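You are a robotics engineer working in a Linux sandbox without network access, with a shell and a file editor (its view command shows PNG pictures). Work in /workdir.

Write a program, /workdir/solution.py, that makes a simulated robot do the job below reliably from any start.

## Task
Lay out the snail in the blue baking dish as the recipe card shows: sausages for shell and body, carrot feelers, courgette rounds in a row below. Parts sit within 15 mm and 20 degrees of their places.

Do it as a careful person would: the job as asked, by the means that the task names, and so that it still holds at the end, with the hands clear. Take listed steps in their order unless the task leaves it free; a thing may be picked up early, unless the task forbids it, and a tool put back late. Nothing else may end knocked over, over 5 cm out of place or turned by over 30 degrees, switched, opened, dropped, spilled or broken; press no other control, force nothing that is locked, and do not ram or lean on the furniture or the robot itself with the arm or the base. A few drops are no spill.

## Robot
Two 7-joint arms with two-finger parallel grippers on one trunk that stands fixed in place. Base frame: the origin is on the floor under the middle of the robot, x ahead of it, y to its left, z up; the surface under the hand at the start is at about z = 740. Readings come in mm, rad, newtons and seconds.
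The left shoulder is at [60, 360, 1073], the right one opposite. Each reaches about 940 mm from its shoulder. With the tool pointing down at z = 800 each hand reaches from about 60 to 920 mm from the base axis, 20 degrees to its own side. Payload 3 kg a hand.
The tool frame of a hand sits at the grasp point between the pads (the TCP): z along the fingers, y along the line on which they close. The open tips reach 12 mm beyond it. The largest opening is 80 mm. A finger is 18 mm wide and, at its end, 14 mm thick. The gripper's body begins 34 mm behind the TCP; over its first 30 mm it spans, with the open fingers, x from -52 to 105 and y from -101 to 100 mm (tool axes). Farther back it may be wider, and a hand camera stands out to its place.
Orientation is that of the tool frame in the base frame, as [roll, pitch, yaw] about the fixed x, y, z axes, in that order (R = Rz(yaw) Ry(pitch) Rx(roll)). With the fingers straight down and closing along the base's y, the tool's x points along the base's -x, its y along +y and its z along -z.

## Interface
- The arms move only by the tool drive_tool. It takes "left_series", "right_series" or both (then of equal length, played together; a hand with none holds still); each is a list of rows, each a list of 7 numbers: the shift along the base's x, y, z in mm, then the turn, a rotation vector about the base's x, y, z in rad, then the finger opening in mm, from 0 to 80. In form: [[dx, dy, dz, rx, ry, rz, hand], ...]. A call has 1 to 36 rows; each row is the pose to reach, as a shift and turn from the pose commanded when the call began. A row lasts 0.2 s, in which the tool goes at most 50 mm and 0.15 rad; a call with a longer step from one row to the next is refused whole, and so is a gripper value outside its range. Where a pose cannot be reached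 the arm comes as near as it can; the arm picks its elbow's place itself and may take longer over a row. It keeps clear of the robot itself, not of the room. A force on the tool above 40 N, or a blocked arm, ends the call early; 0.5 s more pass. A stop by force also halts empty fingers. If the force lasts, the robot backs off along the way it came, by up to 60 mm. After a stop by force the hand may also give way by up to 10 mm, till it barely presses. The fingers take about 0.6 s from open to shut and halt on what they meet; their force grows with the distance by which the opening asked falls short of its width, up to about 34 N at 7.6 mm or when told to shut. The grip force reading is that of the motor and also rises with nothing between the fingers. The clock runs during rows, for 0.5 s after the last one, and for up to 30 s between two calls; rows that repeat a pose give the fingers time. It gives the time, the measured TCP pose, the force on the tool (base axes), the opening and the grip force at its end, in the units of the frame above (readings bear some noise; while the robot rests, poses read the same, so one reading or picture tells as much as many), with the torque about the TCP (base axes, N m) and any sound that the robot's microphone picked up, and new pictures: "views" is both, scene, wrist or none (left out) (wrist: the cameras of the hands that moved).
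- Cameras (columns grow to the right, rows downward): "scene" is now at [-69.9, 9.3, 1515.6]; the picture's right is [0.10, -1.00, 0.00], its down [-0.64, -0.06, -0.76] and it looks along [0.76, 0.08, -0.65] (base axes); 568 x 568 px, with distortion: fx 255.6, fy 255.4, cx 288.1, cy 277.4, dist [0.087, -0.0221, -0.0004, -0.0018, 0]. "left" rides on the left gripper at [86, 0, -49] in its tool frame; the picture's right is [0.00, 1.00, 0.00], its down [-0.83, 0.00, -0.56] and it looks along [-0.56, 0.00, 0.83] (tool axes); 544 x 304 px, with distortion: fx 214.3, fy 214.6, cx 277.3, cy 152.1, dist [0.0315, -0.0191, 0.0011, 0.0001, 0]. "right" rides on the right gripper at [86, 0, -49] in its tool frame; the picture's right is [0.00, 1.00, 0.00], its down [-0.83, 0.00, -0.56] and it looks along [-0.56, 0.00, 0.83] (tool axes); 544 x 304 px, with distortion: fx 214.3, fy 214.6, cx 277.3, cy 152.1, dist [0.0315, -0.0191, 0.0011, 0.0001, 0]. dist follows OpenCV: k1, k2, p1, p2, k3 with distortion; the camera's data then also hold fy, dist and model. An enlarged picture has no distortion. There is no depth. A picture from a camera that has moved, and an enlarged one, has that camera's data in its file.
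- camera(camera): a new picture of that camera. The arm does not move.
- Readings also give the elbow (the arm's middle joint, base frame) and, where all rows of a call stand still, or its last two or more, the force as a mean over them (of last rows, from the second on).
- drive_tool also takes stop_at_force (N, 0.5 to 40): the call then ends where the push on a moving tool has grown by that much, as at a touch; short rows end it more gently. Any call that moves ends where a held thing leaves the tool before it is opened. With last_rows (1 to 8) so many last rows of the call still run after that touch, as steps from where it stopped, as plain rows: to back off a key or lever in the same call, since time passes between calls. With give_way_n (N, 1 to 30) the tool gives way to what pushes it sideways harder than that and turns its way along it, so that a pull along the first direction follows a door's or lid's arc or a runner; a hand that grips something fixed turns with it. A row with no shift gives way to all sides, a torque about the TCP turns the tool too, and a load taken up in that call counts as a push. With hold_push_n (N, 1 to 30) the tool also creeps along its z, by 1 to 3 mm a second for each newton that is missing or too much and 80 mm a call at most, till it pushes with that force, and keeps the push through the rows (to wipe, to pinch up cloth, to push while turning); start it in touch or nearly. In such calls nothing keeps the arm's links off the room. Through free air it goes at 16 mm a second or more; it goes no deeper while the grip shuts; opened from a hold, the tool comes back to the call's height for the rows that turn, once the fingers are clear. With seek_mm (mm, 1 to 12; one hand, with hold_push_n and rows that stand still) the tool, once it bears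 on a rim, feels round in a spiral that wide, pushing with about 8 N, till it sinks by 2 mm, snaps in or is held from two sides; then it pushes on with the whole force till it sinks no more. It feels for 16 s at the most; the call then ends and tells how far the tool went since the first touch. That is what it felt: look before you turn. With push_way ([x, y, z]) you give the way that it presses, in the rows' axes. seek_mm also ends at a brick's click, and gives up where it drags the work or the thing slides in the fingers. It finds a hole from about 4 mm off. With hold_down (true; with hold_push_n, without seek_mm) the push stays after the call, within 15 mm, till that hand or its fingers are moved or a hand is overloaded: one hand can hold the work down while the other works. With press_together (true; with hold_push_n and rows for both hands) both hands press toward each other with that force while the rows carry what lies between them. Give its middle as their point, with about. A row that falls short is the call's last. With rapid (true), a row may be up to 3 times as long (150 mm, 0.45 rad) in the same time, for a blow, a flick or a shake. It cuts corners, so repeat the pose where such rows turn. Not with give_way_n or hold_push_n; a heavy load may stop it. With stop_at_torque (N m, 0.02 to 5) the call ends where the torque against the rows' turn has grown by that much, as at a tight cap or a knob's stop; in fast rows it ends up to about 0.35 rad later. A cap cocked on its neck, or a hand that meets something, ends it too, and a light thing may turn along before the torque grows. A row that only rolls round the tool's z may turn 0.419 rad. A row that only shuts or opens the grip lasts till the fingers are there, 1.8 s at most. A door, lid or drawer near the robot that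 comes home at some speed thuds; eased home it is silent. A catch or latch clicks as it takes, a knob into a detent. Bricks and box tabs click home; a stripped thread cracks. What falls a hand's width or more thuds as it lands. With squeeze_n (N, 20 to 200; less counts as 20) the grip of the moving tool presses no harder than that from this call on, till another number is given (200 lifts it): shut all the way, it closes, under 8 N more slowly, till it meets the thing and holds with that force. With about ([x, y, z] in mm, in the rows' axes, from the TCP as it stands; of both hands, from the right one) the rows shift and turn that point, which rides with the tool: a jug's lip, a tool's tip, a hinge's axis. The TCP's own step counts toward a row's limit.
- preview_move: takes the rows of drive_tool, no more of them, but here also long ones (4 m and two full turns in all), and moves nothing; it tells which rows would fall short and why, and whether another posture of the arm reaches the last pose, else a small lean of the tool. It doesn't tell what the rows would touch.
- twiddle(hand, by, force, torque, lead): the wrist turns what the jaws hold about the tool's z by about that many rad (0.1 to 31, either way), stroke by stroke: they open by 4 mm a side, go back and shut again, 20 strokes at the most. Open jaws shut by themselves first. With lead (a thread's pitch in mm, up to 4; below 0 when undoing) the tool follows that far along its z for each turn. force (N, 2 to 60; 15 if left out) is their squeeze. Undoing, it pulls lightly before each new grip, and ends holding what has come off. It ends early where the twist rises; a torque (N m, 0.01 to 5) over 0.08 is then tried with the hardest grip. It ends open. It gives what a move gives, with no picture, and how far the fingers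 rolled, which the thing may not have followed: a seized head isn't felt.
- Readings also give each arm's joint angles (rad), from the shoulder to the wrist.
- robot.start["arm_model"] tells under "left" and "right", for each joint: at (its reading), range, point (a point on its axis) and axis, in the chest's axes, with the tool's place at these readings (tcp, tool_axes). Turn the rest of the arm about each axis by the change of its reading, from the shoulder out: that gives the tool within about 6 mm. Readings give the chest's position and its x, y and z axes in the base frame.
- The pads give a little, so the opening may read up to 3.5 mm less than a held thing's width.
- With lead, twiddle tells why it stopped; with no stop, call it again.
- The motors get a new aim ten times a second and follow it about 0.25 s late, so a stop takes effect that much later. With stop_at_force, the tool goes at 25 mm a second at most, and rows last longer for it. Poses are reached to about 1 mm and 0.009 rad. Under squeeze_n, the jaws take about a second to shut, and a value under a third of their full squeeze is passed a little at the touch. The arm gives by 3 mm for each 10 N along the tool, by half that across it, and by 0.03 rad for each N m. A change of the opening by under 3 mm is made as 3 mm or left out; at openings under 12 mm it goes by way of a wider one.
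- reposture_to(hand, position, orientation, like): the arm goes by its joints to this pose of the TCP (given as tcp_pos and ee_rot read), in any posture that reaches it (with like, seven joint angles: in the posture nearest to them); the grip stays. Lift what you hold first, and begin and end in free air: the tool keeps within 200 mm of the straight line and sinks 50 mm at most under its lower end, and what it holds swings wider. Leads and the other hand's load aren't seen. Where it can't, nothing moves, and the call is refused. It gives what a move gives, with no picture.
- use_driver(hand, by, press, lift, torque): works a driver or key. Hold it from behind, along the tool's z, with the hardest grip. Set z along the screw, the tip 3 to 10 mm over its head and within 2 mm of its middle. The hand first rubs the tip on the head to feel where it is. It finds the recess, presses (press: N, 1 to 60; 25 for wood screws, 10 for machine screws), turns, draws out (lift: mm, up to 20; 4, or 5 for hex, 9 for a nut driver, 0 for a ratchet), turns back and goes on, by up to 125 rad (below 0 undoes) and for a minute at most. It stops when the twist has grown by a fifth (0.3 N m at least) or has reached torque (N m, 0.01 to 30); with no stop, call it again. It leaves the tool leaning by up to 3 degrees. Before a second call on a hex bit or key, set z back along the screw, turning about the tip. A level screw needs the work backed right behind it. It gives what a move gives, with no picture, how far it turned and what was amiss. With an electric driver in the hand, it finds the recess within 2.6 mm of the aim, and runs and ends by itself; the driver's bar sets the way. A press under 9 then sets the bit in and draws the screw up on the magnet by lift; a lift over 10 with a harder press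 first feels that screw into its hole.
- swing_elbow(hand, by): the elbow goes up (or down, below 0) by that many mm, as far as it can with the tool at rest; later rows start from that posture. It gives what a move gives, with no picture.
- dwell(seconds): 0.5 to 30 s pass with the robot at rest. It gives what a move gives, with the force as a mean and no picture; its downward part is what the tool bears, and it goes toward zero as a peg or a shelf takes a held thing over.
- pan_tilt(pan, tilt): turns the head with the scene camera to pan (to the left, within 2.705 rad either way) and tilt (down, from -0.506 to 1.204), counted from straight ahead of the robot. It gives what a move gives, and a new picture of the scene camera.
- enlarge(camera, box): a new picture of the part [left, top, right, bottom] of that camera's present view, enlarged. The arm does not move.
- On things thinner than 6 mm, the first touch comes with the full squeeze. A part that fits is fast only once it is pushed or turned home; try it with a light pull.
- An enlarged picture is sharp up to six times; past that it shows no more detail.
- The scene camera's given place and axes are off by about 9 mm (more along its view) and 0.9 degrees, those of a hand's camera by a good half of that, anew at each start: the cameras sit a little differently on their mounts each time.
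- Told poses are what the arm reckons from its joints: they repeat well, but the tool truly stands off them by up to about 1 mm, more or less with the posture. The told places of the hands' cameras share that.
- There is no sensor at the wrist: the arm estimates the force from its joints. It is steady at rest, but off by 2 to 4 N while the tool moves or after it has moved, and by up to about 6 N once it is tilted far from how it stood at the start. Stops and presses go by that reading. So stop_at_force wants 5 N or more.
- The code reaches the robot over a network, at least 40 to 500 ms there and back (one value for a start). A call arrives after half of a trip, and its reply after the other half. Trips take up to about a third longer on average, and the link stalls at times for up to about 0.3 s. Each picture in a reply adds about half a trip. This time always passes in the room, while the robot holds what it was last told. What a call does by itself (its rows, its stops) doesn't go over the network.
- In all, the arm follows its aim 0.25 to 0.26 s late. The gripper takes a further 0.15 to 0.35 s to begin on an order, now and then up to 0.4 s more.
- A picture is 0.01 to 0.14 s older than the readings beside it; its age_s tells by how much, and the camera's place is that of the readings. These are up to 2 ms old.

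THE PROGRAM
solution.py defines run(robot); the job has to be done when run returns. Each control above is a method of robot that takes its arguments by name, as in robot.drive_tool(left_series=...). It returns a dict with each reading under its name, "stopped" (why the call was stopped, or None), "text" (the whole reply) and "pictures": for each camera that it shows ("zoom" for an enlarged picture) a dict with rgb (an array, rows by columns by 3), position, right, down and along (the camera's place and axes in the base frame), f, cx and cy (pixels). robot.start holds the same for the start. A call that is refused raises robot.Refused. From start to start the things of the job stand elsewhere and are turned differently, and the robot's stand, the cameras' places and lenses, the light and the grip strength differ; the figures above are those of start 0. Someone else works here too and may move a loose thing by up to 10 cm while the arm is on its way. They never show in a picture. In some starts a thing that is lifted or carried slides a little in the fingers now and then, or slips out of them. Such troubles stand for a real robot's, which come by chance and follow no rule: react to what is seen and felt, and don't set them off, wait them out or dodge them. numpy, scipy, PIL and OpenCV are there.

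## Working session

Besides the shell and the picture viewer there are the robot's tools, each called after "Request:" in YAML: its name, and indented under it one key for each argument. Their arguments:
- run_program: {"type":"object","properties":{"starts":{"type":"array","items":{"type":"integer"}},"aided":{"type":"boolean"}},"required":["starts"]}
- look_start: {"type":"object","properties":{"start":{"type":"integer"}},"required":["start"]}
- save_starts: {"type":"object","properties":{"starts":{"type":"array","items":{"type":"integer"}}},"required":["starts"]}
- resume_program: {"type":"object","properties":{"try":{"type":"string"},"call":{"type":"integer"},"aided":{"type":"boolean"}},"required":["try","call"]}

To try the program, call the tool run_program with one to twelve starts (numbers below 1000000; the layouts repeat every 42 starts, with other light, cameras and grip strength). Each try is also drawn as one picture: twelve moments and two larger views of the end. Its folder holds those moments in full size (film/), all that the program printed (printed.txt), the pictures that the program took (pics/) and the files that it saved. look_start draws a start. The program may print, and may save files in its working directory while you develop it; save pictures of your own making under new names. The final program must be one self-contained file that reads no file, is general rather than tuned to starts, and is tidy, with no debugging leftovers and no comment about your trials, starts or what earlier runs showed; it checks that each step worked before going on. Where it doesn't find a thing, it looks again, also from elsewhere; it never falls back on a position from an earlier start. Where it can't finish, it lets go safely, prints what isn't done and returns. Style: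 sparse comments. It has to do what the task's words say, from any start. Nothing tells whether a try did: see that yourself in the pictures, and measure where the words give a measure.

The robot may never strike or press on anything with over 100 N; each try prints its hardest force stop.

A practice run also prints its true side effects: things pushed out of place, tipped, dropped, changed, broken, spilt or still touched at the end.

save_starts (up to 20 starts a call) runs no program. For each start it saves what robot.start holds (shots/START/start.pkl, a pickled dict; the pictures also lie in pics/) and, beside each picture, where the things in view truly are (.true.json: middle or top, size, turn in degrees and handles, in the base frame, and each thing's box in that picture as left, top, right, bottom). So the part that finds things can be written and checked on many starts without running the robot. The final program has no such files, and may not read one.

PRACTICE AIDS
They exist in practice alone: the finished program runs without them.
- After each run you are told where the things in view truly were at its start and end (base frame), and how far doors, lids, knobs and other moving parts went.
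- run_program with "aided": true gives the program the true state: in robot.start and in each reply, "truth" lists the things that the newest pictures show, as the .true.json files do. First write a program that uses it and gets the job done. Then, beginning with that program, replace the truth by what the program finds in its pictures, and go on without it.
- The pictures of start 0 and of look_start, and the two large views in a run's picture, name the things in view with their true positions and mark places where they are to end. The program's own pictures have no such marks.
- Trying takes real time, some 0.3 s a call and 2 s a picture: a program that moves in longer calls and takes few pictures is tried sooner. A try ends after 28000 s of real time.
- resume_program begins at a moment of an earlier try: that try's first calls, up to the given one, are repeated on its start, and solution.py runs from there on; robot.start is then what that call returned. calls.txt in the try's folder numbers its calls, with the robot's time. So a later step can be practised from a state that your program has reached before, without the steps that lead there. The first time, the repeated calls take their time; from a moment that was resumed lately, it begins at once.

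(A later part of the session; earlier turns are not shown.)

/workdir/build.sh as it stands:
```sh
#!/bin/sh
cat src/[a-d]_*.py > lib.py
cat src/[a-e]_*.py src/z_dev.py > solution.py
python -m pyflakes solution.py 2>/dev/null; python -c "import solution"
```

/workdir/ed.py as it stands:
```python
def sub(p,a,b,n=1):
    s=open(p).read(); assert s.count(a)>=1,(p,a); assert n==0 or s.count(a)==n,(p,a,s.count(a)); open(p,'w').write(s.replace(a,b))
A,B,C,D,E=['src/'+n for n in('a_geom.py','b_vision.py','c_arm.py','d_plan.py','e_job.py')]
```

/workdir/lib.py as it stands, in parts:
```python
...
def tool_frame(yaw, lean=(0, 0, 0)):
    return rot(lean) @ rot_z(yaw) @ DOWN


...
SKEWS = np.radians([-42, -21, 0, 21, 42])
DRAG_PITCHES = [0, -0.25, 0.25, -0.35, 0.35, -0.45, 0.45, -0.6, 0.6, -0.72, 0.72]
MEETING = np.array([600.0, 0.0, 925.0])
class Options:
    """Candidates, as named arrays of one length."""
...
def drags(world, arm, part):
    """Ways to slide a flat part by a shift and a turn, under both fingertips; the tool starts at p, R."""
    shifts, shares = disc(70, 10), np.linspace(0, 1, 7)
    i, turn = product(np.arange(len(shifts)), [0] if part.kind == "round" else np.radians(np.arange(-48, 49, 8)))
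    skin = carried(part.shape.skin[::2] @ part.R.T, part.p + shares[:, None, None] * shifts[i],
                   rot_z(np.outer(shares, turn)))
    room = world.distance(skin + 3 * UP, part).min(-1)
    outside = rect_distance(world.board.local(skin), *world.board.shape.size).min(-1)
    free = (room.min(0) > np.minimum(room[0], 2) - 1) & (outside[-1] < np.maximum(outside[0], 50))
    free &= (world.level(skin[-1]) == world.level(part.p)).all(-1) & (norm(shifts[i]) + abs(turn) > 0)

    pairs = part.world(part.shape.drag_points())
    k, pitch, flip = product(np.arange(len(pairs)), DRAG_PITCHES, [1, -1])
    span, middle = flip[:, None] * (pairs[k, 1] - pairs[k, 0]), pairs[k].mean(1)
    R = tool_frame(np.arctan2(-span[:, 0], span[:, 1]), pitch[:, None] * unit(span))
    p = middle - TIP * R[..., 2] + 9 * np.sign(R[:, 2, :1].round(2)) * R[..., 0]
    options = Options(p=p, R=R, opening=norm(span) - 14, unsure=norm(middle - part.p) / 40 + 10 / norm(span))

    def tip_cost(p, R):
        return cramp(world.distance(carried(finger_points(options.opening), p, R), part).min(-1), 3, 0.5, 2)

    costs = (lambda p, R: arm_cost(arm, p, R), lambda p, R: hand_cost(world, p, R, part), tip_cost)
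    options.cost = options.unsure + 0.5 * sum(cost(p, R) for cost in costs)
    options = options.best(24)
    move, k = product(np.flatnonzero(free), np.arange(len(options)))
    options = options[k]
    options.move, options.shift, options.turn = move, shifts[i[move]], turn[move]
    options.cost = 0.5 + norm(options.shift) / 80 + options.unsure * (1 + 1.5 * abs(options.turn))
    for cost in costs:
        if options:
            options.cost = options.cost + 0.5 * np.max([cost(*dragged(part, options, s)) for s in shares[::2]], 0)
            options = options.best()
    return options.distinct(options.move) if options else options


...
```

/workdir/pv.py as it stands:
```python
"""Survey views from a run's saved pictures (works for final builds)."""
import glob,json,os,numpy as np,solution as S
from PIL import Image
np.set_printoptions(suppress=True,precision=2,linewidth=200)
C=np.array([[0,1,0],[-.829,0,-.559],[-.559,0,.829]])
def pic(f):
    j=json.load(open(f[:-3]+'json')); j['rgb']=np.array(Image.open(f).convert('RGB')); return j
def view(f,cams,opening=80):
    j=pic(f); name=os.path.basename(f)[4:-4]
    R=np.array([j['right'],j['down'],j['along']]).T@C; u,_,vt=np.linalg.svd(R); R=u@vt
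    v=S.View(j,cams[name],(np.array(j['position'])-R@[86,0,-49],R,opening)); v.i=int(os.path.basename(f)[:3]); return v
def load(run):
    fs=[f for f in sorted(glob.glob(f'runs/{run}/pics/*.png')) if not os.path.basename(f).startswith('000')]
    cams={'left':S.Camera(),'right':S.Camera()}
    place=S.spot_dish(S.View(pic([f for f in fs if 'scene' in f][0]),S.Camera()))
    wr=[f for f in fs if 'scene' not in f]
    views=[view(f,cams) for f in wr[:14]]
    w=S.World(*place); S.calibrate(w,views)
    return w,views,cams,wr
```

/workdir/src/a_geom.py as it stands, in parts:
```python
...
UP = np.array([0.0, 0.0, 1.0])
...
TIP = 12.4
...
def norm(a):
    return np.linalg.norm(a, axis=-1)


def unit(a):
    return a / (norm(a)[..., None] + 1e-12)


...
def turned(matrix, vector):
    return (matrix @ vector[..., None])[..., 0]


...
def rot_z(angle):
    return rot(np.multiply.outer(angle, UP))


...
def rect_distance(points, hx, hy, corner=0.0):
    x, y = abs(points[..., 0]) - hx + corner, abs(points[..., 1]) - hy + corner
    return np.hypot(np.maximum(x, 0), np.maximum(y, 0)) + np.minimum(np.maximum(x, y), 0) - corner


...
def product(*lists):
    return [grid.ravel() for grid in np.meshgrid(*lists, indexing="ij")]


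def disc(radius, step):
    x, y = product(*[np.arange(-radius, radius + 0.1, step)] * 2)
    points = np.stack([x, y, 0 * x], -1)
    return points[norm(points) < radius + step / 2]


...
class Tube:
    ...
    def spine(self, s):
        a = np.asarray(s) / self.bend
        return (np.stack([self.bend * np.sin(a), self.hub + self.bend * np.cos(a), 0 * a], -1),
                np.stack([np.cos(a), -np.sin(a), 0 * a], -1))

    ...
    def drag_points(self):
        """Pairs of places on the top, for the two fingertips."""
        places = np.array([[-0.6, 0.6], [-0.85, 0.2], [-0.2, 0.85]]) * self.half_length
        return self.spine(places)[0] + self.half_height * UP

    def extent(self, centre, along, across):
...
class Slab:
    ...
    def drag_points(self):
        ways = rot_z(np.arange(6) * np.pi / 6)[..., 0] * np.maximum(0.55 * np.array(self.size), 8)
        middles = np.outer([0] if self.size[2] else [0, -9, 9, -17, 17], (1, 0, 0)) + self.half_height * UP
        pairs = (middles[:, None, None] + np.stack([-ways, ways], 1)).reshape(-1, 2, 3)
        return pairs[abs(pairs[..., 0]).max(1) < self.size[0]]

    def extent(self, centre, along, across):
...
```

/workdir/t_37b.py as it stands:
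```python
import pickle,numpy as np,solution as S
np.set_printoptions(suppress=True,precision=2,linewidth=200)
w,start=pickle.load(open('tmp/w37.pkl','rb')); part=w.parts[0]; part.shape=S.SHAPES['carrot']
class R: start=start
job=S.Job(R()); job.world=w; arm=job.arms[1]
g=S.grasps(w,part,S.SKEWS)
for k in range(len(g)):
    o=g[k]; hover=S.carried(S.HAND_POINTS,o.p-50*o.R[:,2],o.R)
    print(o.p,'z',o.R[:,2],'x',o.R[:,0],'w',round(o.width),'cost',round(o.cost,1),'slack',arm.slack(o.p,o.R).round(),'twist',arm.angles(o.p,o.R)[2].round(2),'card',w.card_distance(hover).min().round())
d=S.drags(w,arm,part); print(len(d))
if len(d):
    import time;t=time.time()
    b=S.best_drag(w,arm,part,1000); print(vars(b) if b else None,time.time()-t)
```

```bash
cd /workdir; export OMP_NUM_THREADS=1; python - <<'E'
from ed import *
sub(A,'''        middles = np.outer([0] if self.size[2] else [0, -9, 9, -17, 17], (1, 0, 0)) + self.half_height * UP
        pairs = (middles[:, None, None] + np.stack([-ways, ways], 1)).reshape(-1, 2, 3)
        return pairs[abs(pairs[..., 0]).max(1) < self.size[0]]
''','''        pairs = (disc(17, 8.5)[:, None, None] + np.stack([-ways, ways], 1)).reshape(-1, 2, 3)
        return pairs[rect_distance(pairs, *self.size).max(1) < 1.8] + self.half_height * UP
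''')
sub(A,'''        """Pairs of places on the top, for the two fingertips."""
        places = np.array([[-0.6, 0.6], [-0.85, 0.2], [-0.2, 0.85]]) * self.half_length
        return self.spine(places)[0] + self.half_height * UP
''','''        """Pairs of places on the top, for the two fingertips: wide apart along it, or close together across it."""
        along = self.spine(np.array([[-0.6, 0.6], [-0.85, 0.2], [-0.2, 0.85]]) * self.half_length)[0]
        place, turn = product(np.array([-0.7, 0, 0.7]) * self.half_length, np.arange(1, 6) * np.pi / 6)
        middles, tangents = self.spine(place)
        ways = 8 * turned(rot_z(turn), tangents)
        return np.vstack([along, np.stack([middles - ways, middles + ways], 1)]) + self.half_height * UP
''')
sub(D,'''unsure=norm(middle - part.p) / 40 + 10 / norm(span))''','''unsure=norm(middle - part.p) / 50 + 25 / norm(span))''')
sub(D,'''options.cost = 0.5 + norm(options.shift) / 80 + options.unsure * (1 + 1.5 * abs(options.turn))''','''options.cost = 0.3 + norm(options.shift) / 80 + options.unsure * (1 + abs(options.turn))''')
E
./build.sh; python t_37b.py | tail -2
timeout 550 python t_cov.py 1 200 > tmp/c0.txt & timeout 550 python t_cov.py 2 200 > tmp/c1.txt; wait; cat tmp/c0.txt tmp/c1.txt
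```

```text
       [ 0.07, -1.  ,  0.02],
       [ 0.34, -0.  , -0.94]]), 'opening': np.float64(11.123445225525906), 'unsure': np.float64(1.209095798725327), 'cost': np.float64(3.2050548362781806), 'move': np.int64(1254), 'shift': array([ 10., -70.,   0.]), 'turn': np.float64(0.0)} 1.163475751876831
straight [670. 120.] [ 193. -224.] 103 drags 51 reach 843 3
long [670. -30.] [192. 232.] 70 drags 0 reach 817 1
round [720.  20.] [ 199. -223.] -70 drags 0 reach 874 0
round [670. 170.] [ 199. -233.] 168 drags 0 reach 862 0
carrot [720.  20.] [ 209. -230.] 140 drags 0 reach 882 1
round [720. 170.] [ 208. -257.] 57 drags 0 reach 910 0
round [720.  70.] [ 199. -234.] 17 drags 0 reach 881 0
carrot [670. 170.] [ 189. -246.] -69 drags 0 reach 848 1
200 25 8
round [720. 170.] [ 207. -270.] 73 drags 0 reach 905 0
round [720.  70.] [ 197. -261.] -81 drags 0 reach 873 0
round [720. -30.] [ 205. -258.] 115 drags 0 reach 868 0
carrot [720. 170.] [ 206. -244.] 118 drags 0 reach 912 1
carrot [670. 120.] [ 190. -233.] 85 drags 0 reach 838 1
round [670.  70.] [ 204. -226.] 70 drags 0 reach 839 0
round [720. 120.] [ 189. -233.] 137 drags 0 reach 884 0
round [670. -30.] [ 209. -223.] 119 drags 0 reach 826 0
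carrot [720.  70.] [ 208. -243.] -21 drags 0 reach 888 2
round [720.  70.] [ 206. -242.] -5 drags 0 reach 886 0
200 22 10
```

```bash
cd /workdir; export OMP_NUM_THREADS=1; python - <<'E'
from ed import *
sub(D,'''    k, pitch, flip = product(np.arange(len(pairs)), DRAG_PITCHES, [1, -1])
    span, middle = flip[:, None] * (pairs[k, 1] - pairs[k, 0]), pairs[k].mean(1)
    R = tool_frame(np.arctan2(-span[:, 0], span[:, 1]), pitch[:, None] * unit(span))
    p = middle - TIP * R[..., 2] + 9 * np.sign(R[:, 2, :1].round(2)) * R[..., 0]
    options = Options(p=p, R=R, opening=norm(span) - 14, unsure=norm(middle - part.p) / 50 + 25 / norm(span))
''','''    rolls = DRAG_LEANS[:1 if isinstance(part.shape, Tube) else 5]
    k, pitch, roll, flip = product(np.arange(len(pairs)), DRAG_LEANS, rolls, [1, -1])
    span, middle = flip[:, None] * (pairs[k, 1] - pairs[k, 0]), pairs[k].mean(1)
    lean = pitch[:, None] * unit(span) + roll[:, None] * np.cross(UP, unit(span))
    R = tool_frame(np.arctan2(-span[:, 0], span[:, 1]), lean)
    touch = np.c_[-9 * np.sign(pitch * R[:, 2, 0]) ** 0, norm(span), norm(span)]
    options = Options(p=middle - turned(R, touch), R=R, opening=norm(span) - 14)
    options.unsure = norm(middle - part.p) / 50 + np.where(roll, 2.2, 25 / norm(span))
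''')
sub(D,'''    touch = np.c_[-9 * np.sign(pitch * R[:, 2, 0]) ** 0, norm(span), norm(span)]
''','''    low_x, low_y = -np.sign(R[:, 2, :2].round(1)).T
    touch = np.c_[9 * low_x, (norm(span) / 2 + 7) * low_y, np.full(len(k), TIP)]
''')
sub(D,'DRAG_PITCHES = ','DRAG_LEANS = ')
sub(D,'''under both fingertips; the tool starts at p, R."""''','''under both fingertips or the lower one; the tool starts at p, R."""''')
E
./build.sh; awk 'length>120 && !/debug/' src/*.py; python t_37b.py | tail -4
timeout 550 python t_cov.py 1 200 > tmp/c0.txt & timeout 550 python t_cov.py 2 200 > tmp/c1.txt; wait; cat tmp/c0.txt tmp/c1.txt
```

```text
        for dx, dy, z, psi, lean in [(-60, 20, 930, 1.2, 0), (-70, 60, 1000, 0.3, 0), (-30, 130, 1000, -1.3, 0), (-200, 290, 960, 0, -0.2),
    """Ways to slide a flat part by a shift and a turn, under both fingertips or the lower one; the tool starts at p, R."""
        rep["pictures"] = {k: dict(c, rgb=cv2.imencode(".png", c["rgb"])[1]) for k, c in (rep.get("pictures") or {}).items()}
[858.34 -86.74 760.53] z [-0.17  0.12 -0.98] x [-0.58 -0.81 -0.  ] w 15 cost 7.0 slack -69.0 twist -0.36 card 18.0
[849.89 -90.67 762.55] z [-0.11  0.17 -0.98] x [-0.83 -0.55 -0.  ] w 15 cost 10.3 slack -46.0 twist -0.72 card 26.0
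[848.47 -91.59 762.44] z [-0.01  0.24 -0.97] x [-0.84 -0.53 -0.12] w 15 cost 11.2 slack -22.0 twist -0.74 card 40.0
[851.29 -89.72 762.44] z [-0.22  0.1  -0.97] x [-0.81 -0.57  0.12] w 15 cost 12.0 slack -72.0 twist -0.71 card 13.0Traceback (most recent call last):
  File "/workdir/t_37b.py", line 10, in <module>
    d=S.drags(w,arm,part); print(len(d))
  File "/workdir/solution.py", line 1207, in drags
    options.cost = options.unsure + 0.5 * sum(cost(p, R) for cost in costs)
                                          ~~~^^^^^^^^^^^^^^^^^^^^^^^^^^^^^^
  File "/workdir/solution.py", line 1207, in <genexpr>
    options.cost = options.unsure + 0.5 * sum(cost(p, R) for cost in costs)
                                                   ^
NameError: name 'p' is not defined. Did you mean: 'np'?
Traceback (most recent call last):
  File "/workdir/t_cov.py", line 16, in <module>
    d=S.best_drag(w,arm,part,now); dr+=1
  File "/workdir/solution.py", line 1231, in best_drag
    for drag in drags(world, arm, part):
                ~~~~~^^^^^^^^^^^^^^^^^^
  File "/workdir/solution.py", line 1207, in drags
    options.cost = options.unsure + 0.5 * sum(cost(p, R) for cost in costs)
                                          ~~~^^^^^^^^^^^^^^^^^^^^^^^^^^^^^^
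  File "/workdir/solution.py", line 1207, in <genexpr>
    options.cost = options.unsure + 0.5 * sum(cost(p, R) for cost in costs)
                                                   ^
NameError: name 'p' is not defined. Did you mean: 'np'?
Traceback (most recent call last):
  File "/workdir/t_cov.py", line 16, in <module>
    d=S.best_drag(w,arm,part,now); dr+=1
  File "/workdir/solution.py", line 1231, in best_drag
    for drag in drags(world, arm, part):
                ~~~~~^^^^^^^^^^^^^^^^^^
  File "/workdir/solution.py", line 1207, in drags
    options.cost = options.unsure + 0.5 * sum(cost(p, R) for cost in costs)
                                          ~~~^^^^^^^^^^^^^^^^^^^^^^^^^^^^^^
  File "/workdir/solution.py", line 1207, in <genexpr>
    options.cost = options.unsure + 0.5 * sum(cost(p, R) for cost in costs)
                                                   ^
NameError: name 'p' is not defined. Did you mean: 'np'?
```

```bash
cd /workdir; grep -n "def drags" -A95 src/d_plan.py
```

```text
201:def drags(world, arm, part):
202-    """Ways to slide a flat part by a shift and a turn, under both fingertips or the lower one; the tool starts at p, R."""
203-    shifts, shares = disc(70, 10), np.linspace(0, 1, 7)
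204-    i, turn = product(np.arange(len(shifts)), [0] if part.kind == "round" else np.radians(np.arange(-48, 49, 8)))
205-    skin = carried(part.shape.skin[::2] @ part.R.T, part.p + shares[:, None, None] * shifts[i],
206-                   rot_z(np.outer(shares, turn)))
207-    room = world.distance(skin + 3 * UP, part).min(-1)
208-    outside = rect_distance(world.board.local(skin), *world.board.shape.size).min(-1)
209-    free = (room.min(0) > np.minimum(room[0], 2) - 1) & (outside[-1] < np.maximum(outside[0], 50))
210-    free &= (world.level(skin[-1]) == world.level(part.p)).all(-1) & (norm(shifts[i]) + abs(turn) > 0)
211-
212-    pairs = part.world(part.shape.drag_points())
213-    rolls = DRAG_LEANS[:1 if isinstance(part.shape, Tube) else 5]
214-    k, pitch, roll, flip = product(np.arange(len(pairs)), DRAG_LEANS, rolls, [1, -1])
215-    span, middle = flip[:, None] * (pairs[k, 1] - pairs[k, 0]), pairs[k].mean(1)
216-    lean = pitch[:, None] * unit(span) + roll[:, None] * np.cross(UP, unit(span))
217-    R = tool_frame(np.arctan2(-span[:, 0], span[:, 1]), lean)
218-    low_x, low_y = -np.sign(R[:, 2, :2].round(1)).T
219-    touch = np.c_[9 * low_x, (norm(span) / 2 + 7) * low_y, np.full(len(k), TIP)]
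220-    options = Options(p=middle - turned(R, touch), R=R, opening=norm(span) - 14)
221-    options.unsure = norm(middle - part.p) / 50 + np.where(roll, 2.2, 25 / norm(span))
222-
223-    def tip_cost(p, R):
224-        return cramp(world.distance(carried(finger_points(options.opening), p, R), part).min(-1), 3, 0.5, 2)
225-
226-    costs = (lambda p, R: arm_cost(arm, p, R), lambda p, R: hand_cost(world, p, R, part), tip_cost)
227-    options.cost = options.unsure + 0.5 * sum(cost(p, R) for cost in costs)
228-    options = options.best(24)
229-    move, k = product(np.flatnonzero(free), np.arange(len(options)))
230-    options = options[k]
231-    options.move, options.shift, options.turn = move, shifts[i[move]], turn[move]
232-    options.cost = 0.3 + norm(options.shift) / 80 + options.unsure * (1 + abs(options.turn))
233-    for cost in costs:
234-        if options:
235-            options.cost = options.cost + 0.5 * np.max([cost(*dragged(part, options, s)) for s in shares[::2]], 0)
236-            options = options.best()
237-    return options.distinct(options.move) if options else options
238-
239-
240-def freeing_cost(world, arm, part, quick=False):
241-    """The cost of taking the part up and setting it down in the open."""
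242-    options = grasps(world, part, SKEWS, quick)
243-    options.cost = options.cost + arm_cost(arm, options.p, options.R)
244-    options = options.best()
245-    return (options.cost + relay_cost(part, options)).min() if options else BARRED
246-
247-
248-def best_drag(world, arm, part, limit):
249-    """The drag after which the part is easiest to take, if that costs less than the limit in all."""
250-    best, pose = None, (part.p, part.R)
251-    for drag in drags(world, arm, part):
252-        if drag.cost < limit - 1:
253-            part.p, part.R = pose[0] + drag.shift, rot_z(drag.turn) @ pose[1]
254-            cost = drag.cost + freeing_cost(world, arm, part, quick=True)
255-            if cost < limit:
256-                best, limit = drag, cost
257-    part.p, part.R = pose
258-    return best
```

```bash
cd /workdir; wc -l src/*; cat t_37b.py; cat t_cov.py; cat t_col.py
```

```text
  367 src/a_geom.py
  459 src/b_vision.py
  154 src/c_arm.py
   17 src/collect.py
  258 src/d_plan.py
  511 src/e_job.py
   54 src/z_dev.py
 1820 total
import pickle,numpy as np,solution as S
np.set_printoptions(suppress=True,precision=2,linewidth=200)
w,start=pickle.load(open('tmp/w37.pkl','rb')); part=w.parts[0]; part.shape=S.SHAPES['carrot']
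class R: start=start
job=S.Job(R()); job.world=w; arm=job.arms[1]
g=S.grasps(w,part,S.SKEWS)
for k in range(len(g)):
    o=g[k]; hover=S.carried(S.HAND_POINTS,o.p-50*o.R[:,2],o.R)
    print(o.p,'z',o.R[:,2],'x',o.R[:,0],'w',round(o.width),'cost',round(o.cost,1),'slack',arm.slack(o.p,o.R).round(),'twist',arm.angles(o.p,o.R)[2].round(2),'card',w.card_distance(hover).min().round())
d=S.drags(w,arm,part); print(len(d))
if len(d):
    import time;t=time.time()
    b=S.best_drag(w,arm,part,1000); print(vars(b) if b else None,time.time()-t)
import pickle,numpy as np,solution as S,sys,time
np.set_printoptions(suppress=True,precision=0,linewidth=200)
start=pickle.load(open('tmp/w37.pkl','rb'))[1]
class R: start=start
rng=np.random.default_rng(int(sys.argv[1])); N=int(sys.argv[2]); bad=0; n=0; dr=0
while n<N:
    w=S.World(rng.choice([670,720]),rng.choice([-30,20,70,120,170]),0); job=S.Job(R()); job.world=w
    kind=rng.choice(['carrot','round','straight','long','short','tight','horseshoe']); side=-1 if kind in('carrot','round','straight') else 1
    where=rng.choice(3,p=[.5,.25,.25]); e=rng.uniform(5,40)
    loc=[(170+e,side*rng.uniform(220,430)),(rng.uniform(-170,170),side*(430+e)),(-170-e,side*rng.uniform(100,430))][where]
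    part=S.laid_flat(w,S.Body(str(kind),w.board.world(np.array([*loc,0.])),S.rot_z(rng.uniform(0,6.28)))); part.known=True
    if w.fixed_distance(part.world(part.shape.skin)+1*S.UP).min()<0.5: continue
    n+=1; w.parts=[part]; arm=job.nearest_arm(part.p); t=time.time()
    now=S.freeing_cost(w,arm,part)
    if now<1000: continue
    d=S.best_drag(w,arm,part,now); dr+=1
    if not d: bad+=1; print(kind,w.dish.p[:2],np.array(loc),round(np.degrees(part.yaw)),'drags',len(S.drags(w,arm,part)),'reach',round(np.linalg.norm((part.p-arm.shoulder)[:2])),round(time.time()-t),flush=True)
print(n,dr,bad)
import pv,glob,numpy as np,solution as S,pickle,sys,os
out=[]
runs=[os.path.basename(d) for r in ('061','060','055','048','047','046') for d in sorted(glob.glob(f'runs/{r}_start*'))][int(sys.argv[1])::2]
rng=np.random.default_rng(0)
for run in runs:
    w,views,cams,wr=pv.load(run); S.detect(w,views)
    if run=='061_start41':
        b=[p for p in w.parts if not p.known][0:1]
        for p in b: p.p=np.array([617.,-439,749]); p.R=S.rot_z(.105); p.known=True
    g=w.board.world(np.c_[rng.uniform(-300,190,1500),rng.uniform(-560,560,1500),np.zeros(1500)]); g[:,2]=w.level(g)
    g=g[(w.part_distance(g)>15)&(S.rect_distance(w.dish.local(g),*S.Dish.size)>25)&(abs(S.rect_distance(w.board.local(g),170,430))>6)]
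    for v in views:
        c=v.log_colour(); cw=c-v.camera.white
        sets=[('wood',g[g[:,2]==740]),('board',g[g[:,2]==752])]+[(p.shape.colour,p.world(p.shape.beads if p.shape.colour=='meat' else np.outer(np.linspace(-15,15,9),(1,0,0)))+5*S.UP) for p in w.others() if p.shape.colour!='green']
        for name,pts in sets:
            pts=pts[(v.merit(pts)>0.4)&~w.hidden(v.p,pts+S.UP)]
            if len(pts)<5: continue
            px=np.int32(v.project(pts)+.5); x=cw[px[:,1],px[:,0]]; L=c[px[:,1],px[:,0],0]
            out.append((run,name,L,x[:,0]-x[:,1],x[:,1]-x[:,2]))
pickle.dump(out,open(f'tmp/col{sys.argv[1]}.pkl','wb'))
```

```bash
cd /workdir; export OMP_NUM_THREADS=1; cat > /tmp/e.py <<'EOF'
from ed import *
sub(D,"0.5 * sum(cost(p, R) for cost in costs)","0.5 * sum(cost(options.p, options.R) for cost in costs)")
sub(D,'"""Ways to slide a flat part by a shift and a turn, under both fingertips or the lower one; the tool starts at p, R."""','"""Ways to slide a flat part by a shift and a turn under the fingertips; the tool starts at p, R."""')
EOF
PYTHONPATH=. python /tmp/e.py; ./build.sh; python t_37b.py; time python t_cov.py 1 200
```

```text
[855.16 -91.35 760.97] z [-0.17  0.12 -0.98] x [-0.58 -0.81 -0.  ] w 15 cost 6.4 slack -65.0 twist -0.36 card 23.0
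[851.98 -95.96 761.41] z [-0.17  0.12 -0.98] x [-0.58 -0.81 -0.  ] w 15 cost 6.6 slack -60.0 twist -0.35 card 29.0
[858.34 -86.74 760.53] z [-0.17  0.12 -0.98] x [-0.58 -0.81 -0.  ] w 15 cost 7.0 slack -69.0 twist -0.36 card 18.0
[849.89 -90.67 762.55] z [-0.11  0.17 -0.98] x [-0.83 -0.55 -0.  ] w 15 cost 10.3 slack -46.0 twist -0.72 card 26.0
[848.47 -91.59 762.44] z [-0.01  0.24 -0.97] x [-0.84 -0.53 -0.12] w 15 cost 11.2 slack -22.0 twist -0.74 card 40.0
[851.29 -89.72 762.44] z [-0.22  0.1  -0.97] x [-0.81 -0.57  0.12] w 15 cost 12.0 slack -72.0 twist -0.71 card 13.0
346
{'p': array([861.23, -88.38, 767.73]), 'R': array([[ 0.94,  0.07,  0.34],
       [ 0.07, -1.  ,  0.02],
       [ 0.34, -0.  , -0.94]]), 'opening': np.float64(11.123445225525906), 'unsure': np.float64(1.209095798725327), 'cost': np.float64(3.2050548362781766), 'move': np.int64(1254), 'shift': array([ 10., -70.,   0.]), 'turn': np.float64(0.0)} 4.599750518798828
straight [670. 120.] [ 193. -224.] 103 drags 51 reach 843 3
long [670. -30.] [192. 232.] 70 drags 0 reach 817 1
round [720.  20.] [ 199. -223.] -70 drags 0 reach 874 1
carrot [720.  20.] [ 209. -230.] 140 drags 0 reach 882 1
round [720. 170.] [ 208. -257.] 57 drags 0 reach 910 1
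200 25 5
real	6m29.028s
user	5m40.769s
sys	0m41.288s
```

```bash
cd /workdir; sed -n 1,200p src/d_plan.py
```

```text
# ---------------------------------------------------------------- planning

BARRED = 1e3
RELEASE, WIDE_RELEASE, HOVER = 4.0, 14.0, 50.0
SKEWS = np.radians([-42, -21, 0, 21, 42])
DRAG_LEANS = [0, -0.25, 0.25, -0.35, 0.35, -0.45, 0.45, -0.6, 0.6, -0.72, 0.72]
MEETING = np.array([600.0, 0.0, 925.0])


class Options:
    """Candidates, as named arrays of one length."""

    def __init__(self, **fields):
        vars(self).update(fields)

    def __len__(self):
        return self.cost.size

    def __getitem__(self, index):
        return Options(**{name: value[index] for name, value in vars(self).items()})

    def best(self, count=None):
        order = np.argsort(self.cost, kind="stable")
        return self[order[self.cost[order] < BARRED][:count]]

    def distinct(self, *keys):
        """The first candidate of each group whose keys round to the same numbers."""
        return self[np.sort(np.unique(np.column_stack(keys).round() + 0.0, axis=0, return_index=True)[1])]


def cramp(room, comfort, least, scale):
    """A cost that grows as the room falls under what is comfortable, and bars less than the least."""
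    return (np.maximum(comfort - room, 0) / scale) ** 2 + 3 * BARRED * (room < least)


def headroom(world, points):
    return (points[..., 2] - world.level(points)).min(-1)


def finger_cost(world, p, R, opening, skip, least=1.2):
    points = carried(finger_points(opening), p, R)
    return (cramp(world.distance(points + 3 * UP, skip).min(-1), 5.0, least, 2.0)
            + cramp(headroom(world, points), 1.8, 0.6, 1.5))


def hand_cost(world, p, R, skip=None):
    return cramp(world.distance(carried(HAND_POINTS, p, R), skip).min(-1), 12, 4, 7)


def arm_cost(arm, p, R):
    lean = np.arccos(np.minimum(-R[..., 2, 2], 1))
    return cramp(arm.slack(p, R), 25, 5, 18) + 2.5 * lean ** 2 + np.clip(6 * arm.overreach(p, R), 0, 2.5)


def failure_cost(world, p, R):
    return sum(1.5 * np.exp(-(norm(p - grasp.p) / 14) ** 2) * (R[..., 1] @ grasp.R[:, 1]) ** 4
               for grasp in world.failed_grasps)


def grasps(world, part, skews=(0.0,), quick=False):
    """Tool poses that grip the part, with its pose in the tool frame (held_p, held_R) once the pads have squared it."""
    centre, along, cost = part.shape.grips()
    i, roll, skew, pitch = product(np.arange(len(cost)), np.radians([0] if quick else [0, -6, 6, -12, 12]), skews,
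                                   np.radians(np.arange(-42, 43, 7)))
    centre, along, cost = centre[i], along[i], cost[i] + 8 * roll ** 2 + 3 * abs(skew) + 6 * skew ** 2
    squared, pivot = rot_z(skew) @ part.R, part.world(centre)
    tangent, face = turned(squared, along), turned(squared, np.cross(UP, along))
    y = turned(rot(roll[:, None] * tangent), unit(np.cross(UP, tangent)))
    z = turned(rot(pitch[:, None] * y), unit(y * y[:, 2:] - UP))
    R = np.stack([np.cross(y, z), y, z], -1)
    low, high = part.shape.extent(centre, along, turned(inverse(squared), y))
    first, last = part.shape.extent(centre, np.where(skew[:, None], R[..., 0], tangent) @ part.R, y @ part.R)
    width, spread, middle = high - low, last - first, pivot + (first + last)[:, None] / 2 * y
    place = middle - (low + high)[:, None] / 2 * y - turned(squared, centre)
    tube = isinstance(part.shape, Tube)
    settling = swing(facing(face, y), y) * (not tube)
    jammed = (width > 26) | (world.distance(carried(part.shape.skin[::3], place + 2 * UP, squared), part).min(-1) < -2)
    cost = cost + 8 * norm(settling) ** 2 + BARRED * (norm(settling) > np.where(width < 25, 0.8, 0.3))
    cost = cost + BARRED * ((spread > 64) | (jammed & (skew != 0)))

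    i = np.flatnonzero(cost < BARRED)
    depth, gap = product([4.5, 1.5], [4.5]) if quick else product([6.5, 4.5, 3, 1.5, 0, -1.5], [7, 4.5, 2.5])
    p = middle[i, None] + (depth - TIP)[:, None] * z[i, None]
    opening, slant = spread[i, None] + 2 * gap, abs(dot(z, tangent))[i, None]
    bite = depth * np.sqrt(1 - slant ** 2) + 5 * slant if tube else depth + 2.5 + 0 * slant
    cost = (cost[i, None] + cramp(bite, 6.5, 1, 3.2) + cramp(gap, 7, 0, 4)
            + finger_cost(world, p, R[i, None], opening, part))
    pick = np.arange(len(i)), cost.argmin(1)
    found = Options(p=p[pick], R=R[i], opening=opening[pick], cost=cost[pick], width=width[i], along=along[i],
                    skew=skew[i], held_p=place[i] - p[pick], held_R=(rot(settling) @ squared)[i]).best()
    found = found[np.tile(np.arange(len(found)), 2)]
    found.R[:len(found) // 2] *= (-1, -1, 1)
    found.cost = found.cost + hand_cost(world, found.p, found.R) + failure_cost(world, found.p, found.R)
    found.held_p, found.held_R = turned(inverse(found.R), found.held_p), inverse(found.R) @ found.held_R
    return found.best()


def resting(world, shape, p, R, held_p, held_R, opening):
    """The tool's places lifted or lowered till the part, or else a fingertip, is down; and the fall that is left."""
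    part = headroom(world, carried(shape.skin[::2], p + turned(R, held_p), R @ held_R))
    down = np.minimum(part, headroom(world, carried(finger_points(opening), p, R)) - 1.0)
    return p - down[..., None] * UP, part - down


def layings(world, arm, part, goal, options, shifts, count):
    """The best tool poses (to_p, to_R) that lay the part at the goal, shifted a little where room is short."""
    i, turn = product(np.arange(len(options)), np.arange(0, 6.28, PERIOD.get(part.kind, 7)))
    options = options[i]
    options.to_R = rot_z(turn) @ goal.R @ inverse(options.held_R)
    options.to_p = goal.p - turned(options.to_R, options.held_p)
    options.cost = options.cost + arm_cost(arm, options.to_p, options.to_R)
    options = options.best()
    options = options.distinct(options.to_R.reshape(-1, 9) * 14, (options.to_p - goal.p) / 2)[:count]
    options.to_p, fall = resting(world, part.shape, options.to_p, options.to_R, options.held_p, options.held_R,
                                 options.width + RELEASE)
    options.cost = options.cost + cramp(-fall, -1, -7, 3) + hand_cost(world, options.to_p, options.to_R, part)
    options = options.best()
    skin = goal.world(part.shape.skin) + shifts[:, None]
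    room = world.part_distance(skin, part).min(-1)
    cost = (finger_cost(world, options.to_p[:, None] + shifts, options.to_R[:, None], options.width[:, None] + RELEASE,
                        part, -1.5) + (norm(shifts) / 4.5) ** 2 + cramp(room, 3.5, -0.5, 2))
    options.to_p, options.cost = options.to_p + shifts[cost.argmin(1)], options.cost + cost.min(1)
    return options.best()


def levelled(options, share):
    """Tool orientations at yaw 0 that close level and level the part by that share; and the cost of the rest."""
    tangent = turned(options.held_R, options.along)
    pitch = wrap(2 * np.arctan2(tangent[:, 2], tangent[:, 0])) / 2
    return DOWN @ rot(np.outer(share * pitch, (0, 1, 0))), 3 * (1 - share) * abs(pitch)


def relay_cost(part, options):
    """What it adds to a grasp's cost to set the part down on an open surface."""
    costs = []
    for share in (1.0, 0.5):
        R, cost = levelled(options, share)
        bottom = carried(part.shape.skin[::2], turned(R, options.held_p), R @ options.held_R)[..., 2].min(-1)
        hand, finger = ((points @ inverse(R))[..., 2].min(-1) - bottom for points in (HAND_POINTS, finger_points(20)))
        costs.append(cost + cramp(hand, 14, 6, 7) + cramp(finger, 0, -6, 3) + 1.5 * np.arccos(-R[:, 2, 2]) ** 2)
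    return np.minimum(*costs)


def relays(world, arm, part, grasp, taker, goal):
    """Tool poses that set the held part down in the open, where the taker's arm gets it easily."""
    x, y = product(np.arange(-140, 141, 20), np.arange(-400, 401, 20))
    spots = world.board.world(np.stack([x, y, 0 * x], -1))
    spots[:, 2] = world.level(spots) + part.shape.half_height
    spots = spots[world.distance(spots + 60 * UP) > 25]
    askew = grasp.held_R[0, 1, 2]
    tipping = (0.42 if part.kind == "round" else 0.32) * np.sign(askew) * (abs(askew) > 0.4)  # so that it falls flat
    i, yaw, share, roll = product(np.arange(len(spots)), np.arange(12) * np.pi / 6, [1.0, 0.5, 0.0], list({0, tipping}))
    options, opening = grasp[np.zeros(len(i), int)], grasp.width + WIDE_RELEASE
    R, slanting = levelled(options, share)
    R = options.to_R = rot_z(yaw) @ rot(np.outer(roll, (1, 0, 0))) @ R
    p = options.to_p = spots[i] - turned(R, options.held_p)
    slots = np.array([world.goal(slot).p for step in RECIPE for slot in step])
    options.cost = (arm_cost(arm, p, R) + cramp(-norm((spots - taker.shoulder)[:, :2]), -740, -np.inf, 35)[i]
                    + cramp(world.part_distance(spots, part), 55, 12, 30)[i] + 0.002 * norm(p - arm.p)
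                    + cramp(norm(spots[:, None] - slots).min(1), 50 if goal else 90, 0, 50 if goal else 30)[i]
                    + 0.1 * norm(rotvec(R @ arm.R.T)) + slanting + 25 * (roll != tipping))
    options = options.best(3000)
    options.to_p, fall = resting(world, part.shape, options.to_p, options.to_R, options.held_p, options.held_R, opening)
    p, R = options.to_p, options.to_R
    skin = carried(part.shape.skin[::2], p + turned(R, options.held_p), R @ options.held_R)
    edge = -rect_distance(world.board.local(skin), *world.board.shape.size).max(-1)
    wall = abs(rect_distance(world.dish.local(skin), *Dish.size[:2])).min(-1) - 4
    room = np.minimum.reduce([world.part_distance(skin, part).min(-1), wall - 6, edge + 12])
    options.cost = (options.cost + cramp(room, 28, 4, 12) + BARRED * (edge < 0) + cramp(-fall, -1, -12, 3)
                    + hand_cost(world, p, R, part) + finger_cost(world, p, R, opening, part))
    return options.best()


def meeting_frame(arm):
    quarter = -arm.side * np.pi / 2
    return tool_frame(quarter, (quarter, 0, 0))


def takeovers(world, taker, part, hold, p, R):
    """Grasps from its other side, of a part that the other hand holds out at that pose."""
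    options = grasps(world, part.moved(p, np.eye(3)), quick=True)
    options.opening, options.R = options.width + 11, R @ hold.held_R @ DOWN @ inverse(options.held_R)
    options.p = p + turned(R, hold.held_p) - turned(options.R, options.held_p)
    fingers = carried(finger_points(options.opening), options.p, options.R)
    room = KDTree(carried(finger_points(hold.width[0] + 2 * RELEASE), p, R)).query(fingers)[0].min(-1)
    lowest = carried(HAND_POINTS, options.p - HOVER * options.R[..., 2], options.R)[..., 2].min(-1)
    options.cost = (options.cost + cramp(room, 12, 6, 2.5) + cramp(-options.R[..., 2] @ R[:, 2], 1, 0.85, 0.1)
                    + cramp(lowest - RIM_Z, 20, 8, 12) + 0.5 * taker.angles(options.p, options.R)[2] ** 2
                    + relay_cost(part, options))
    return options.best()


def dragged(part, options, share):
    """The tool's poses once that share of the drags is done."""
    turn = rot_z(share * options.turn)
    return part.p + np.multiply.outer(share, options.shift) + turned(turn, options.p - part.p), turn @ options.R
```

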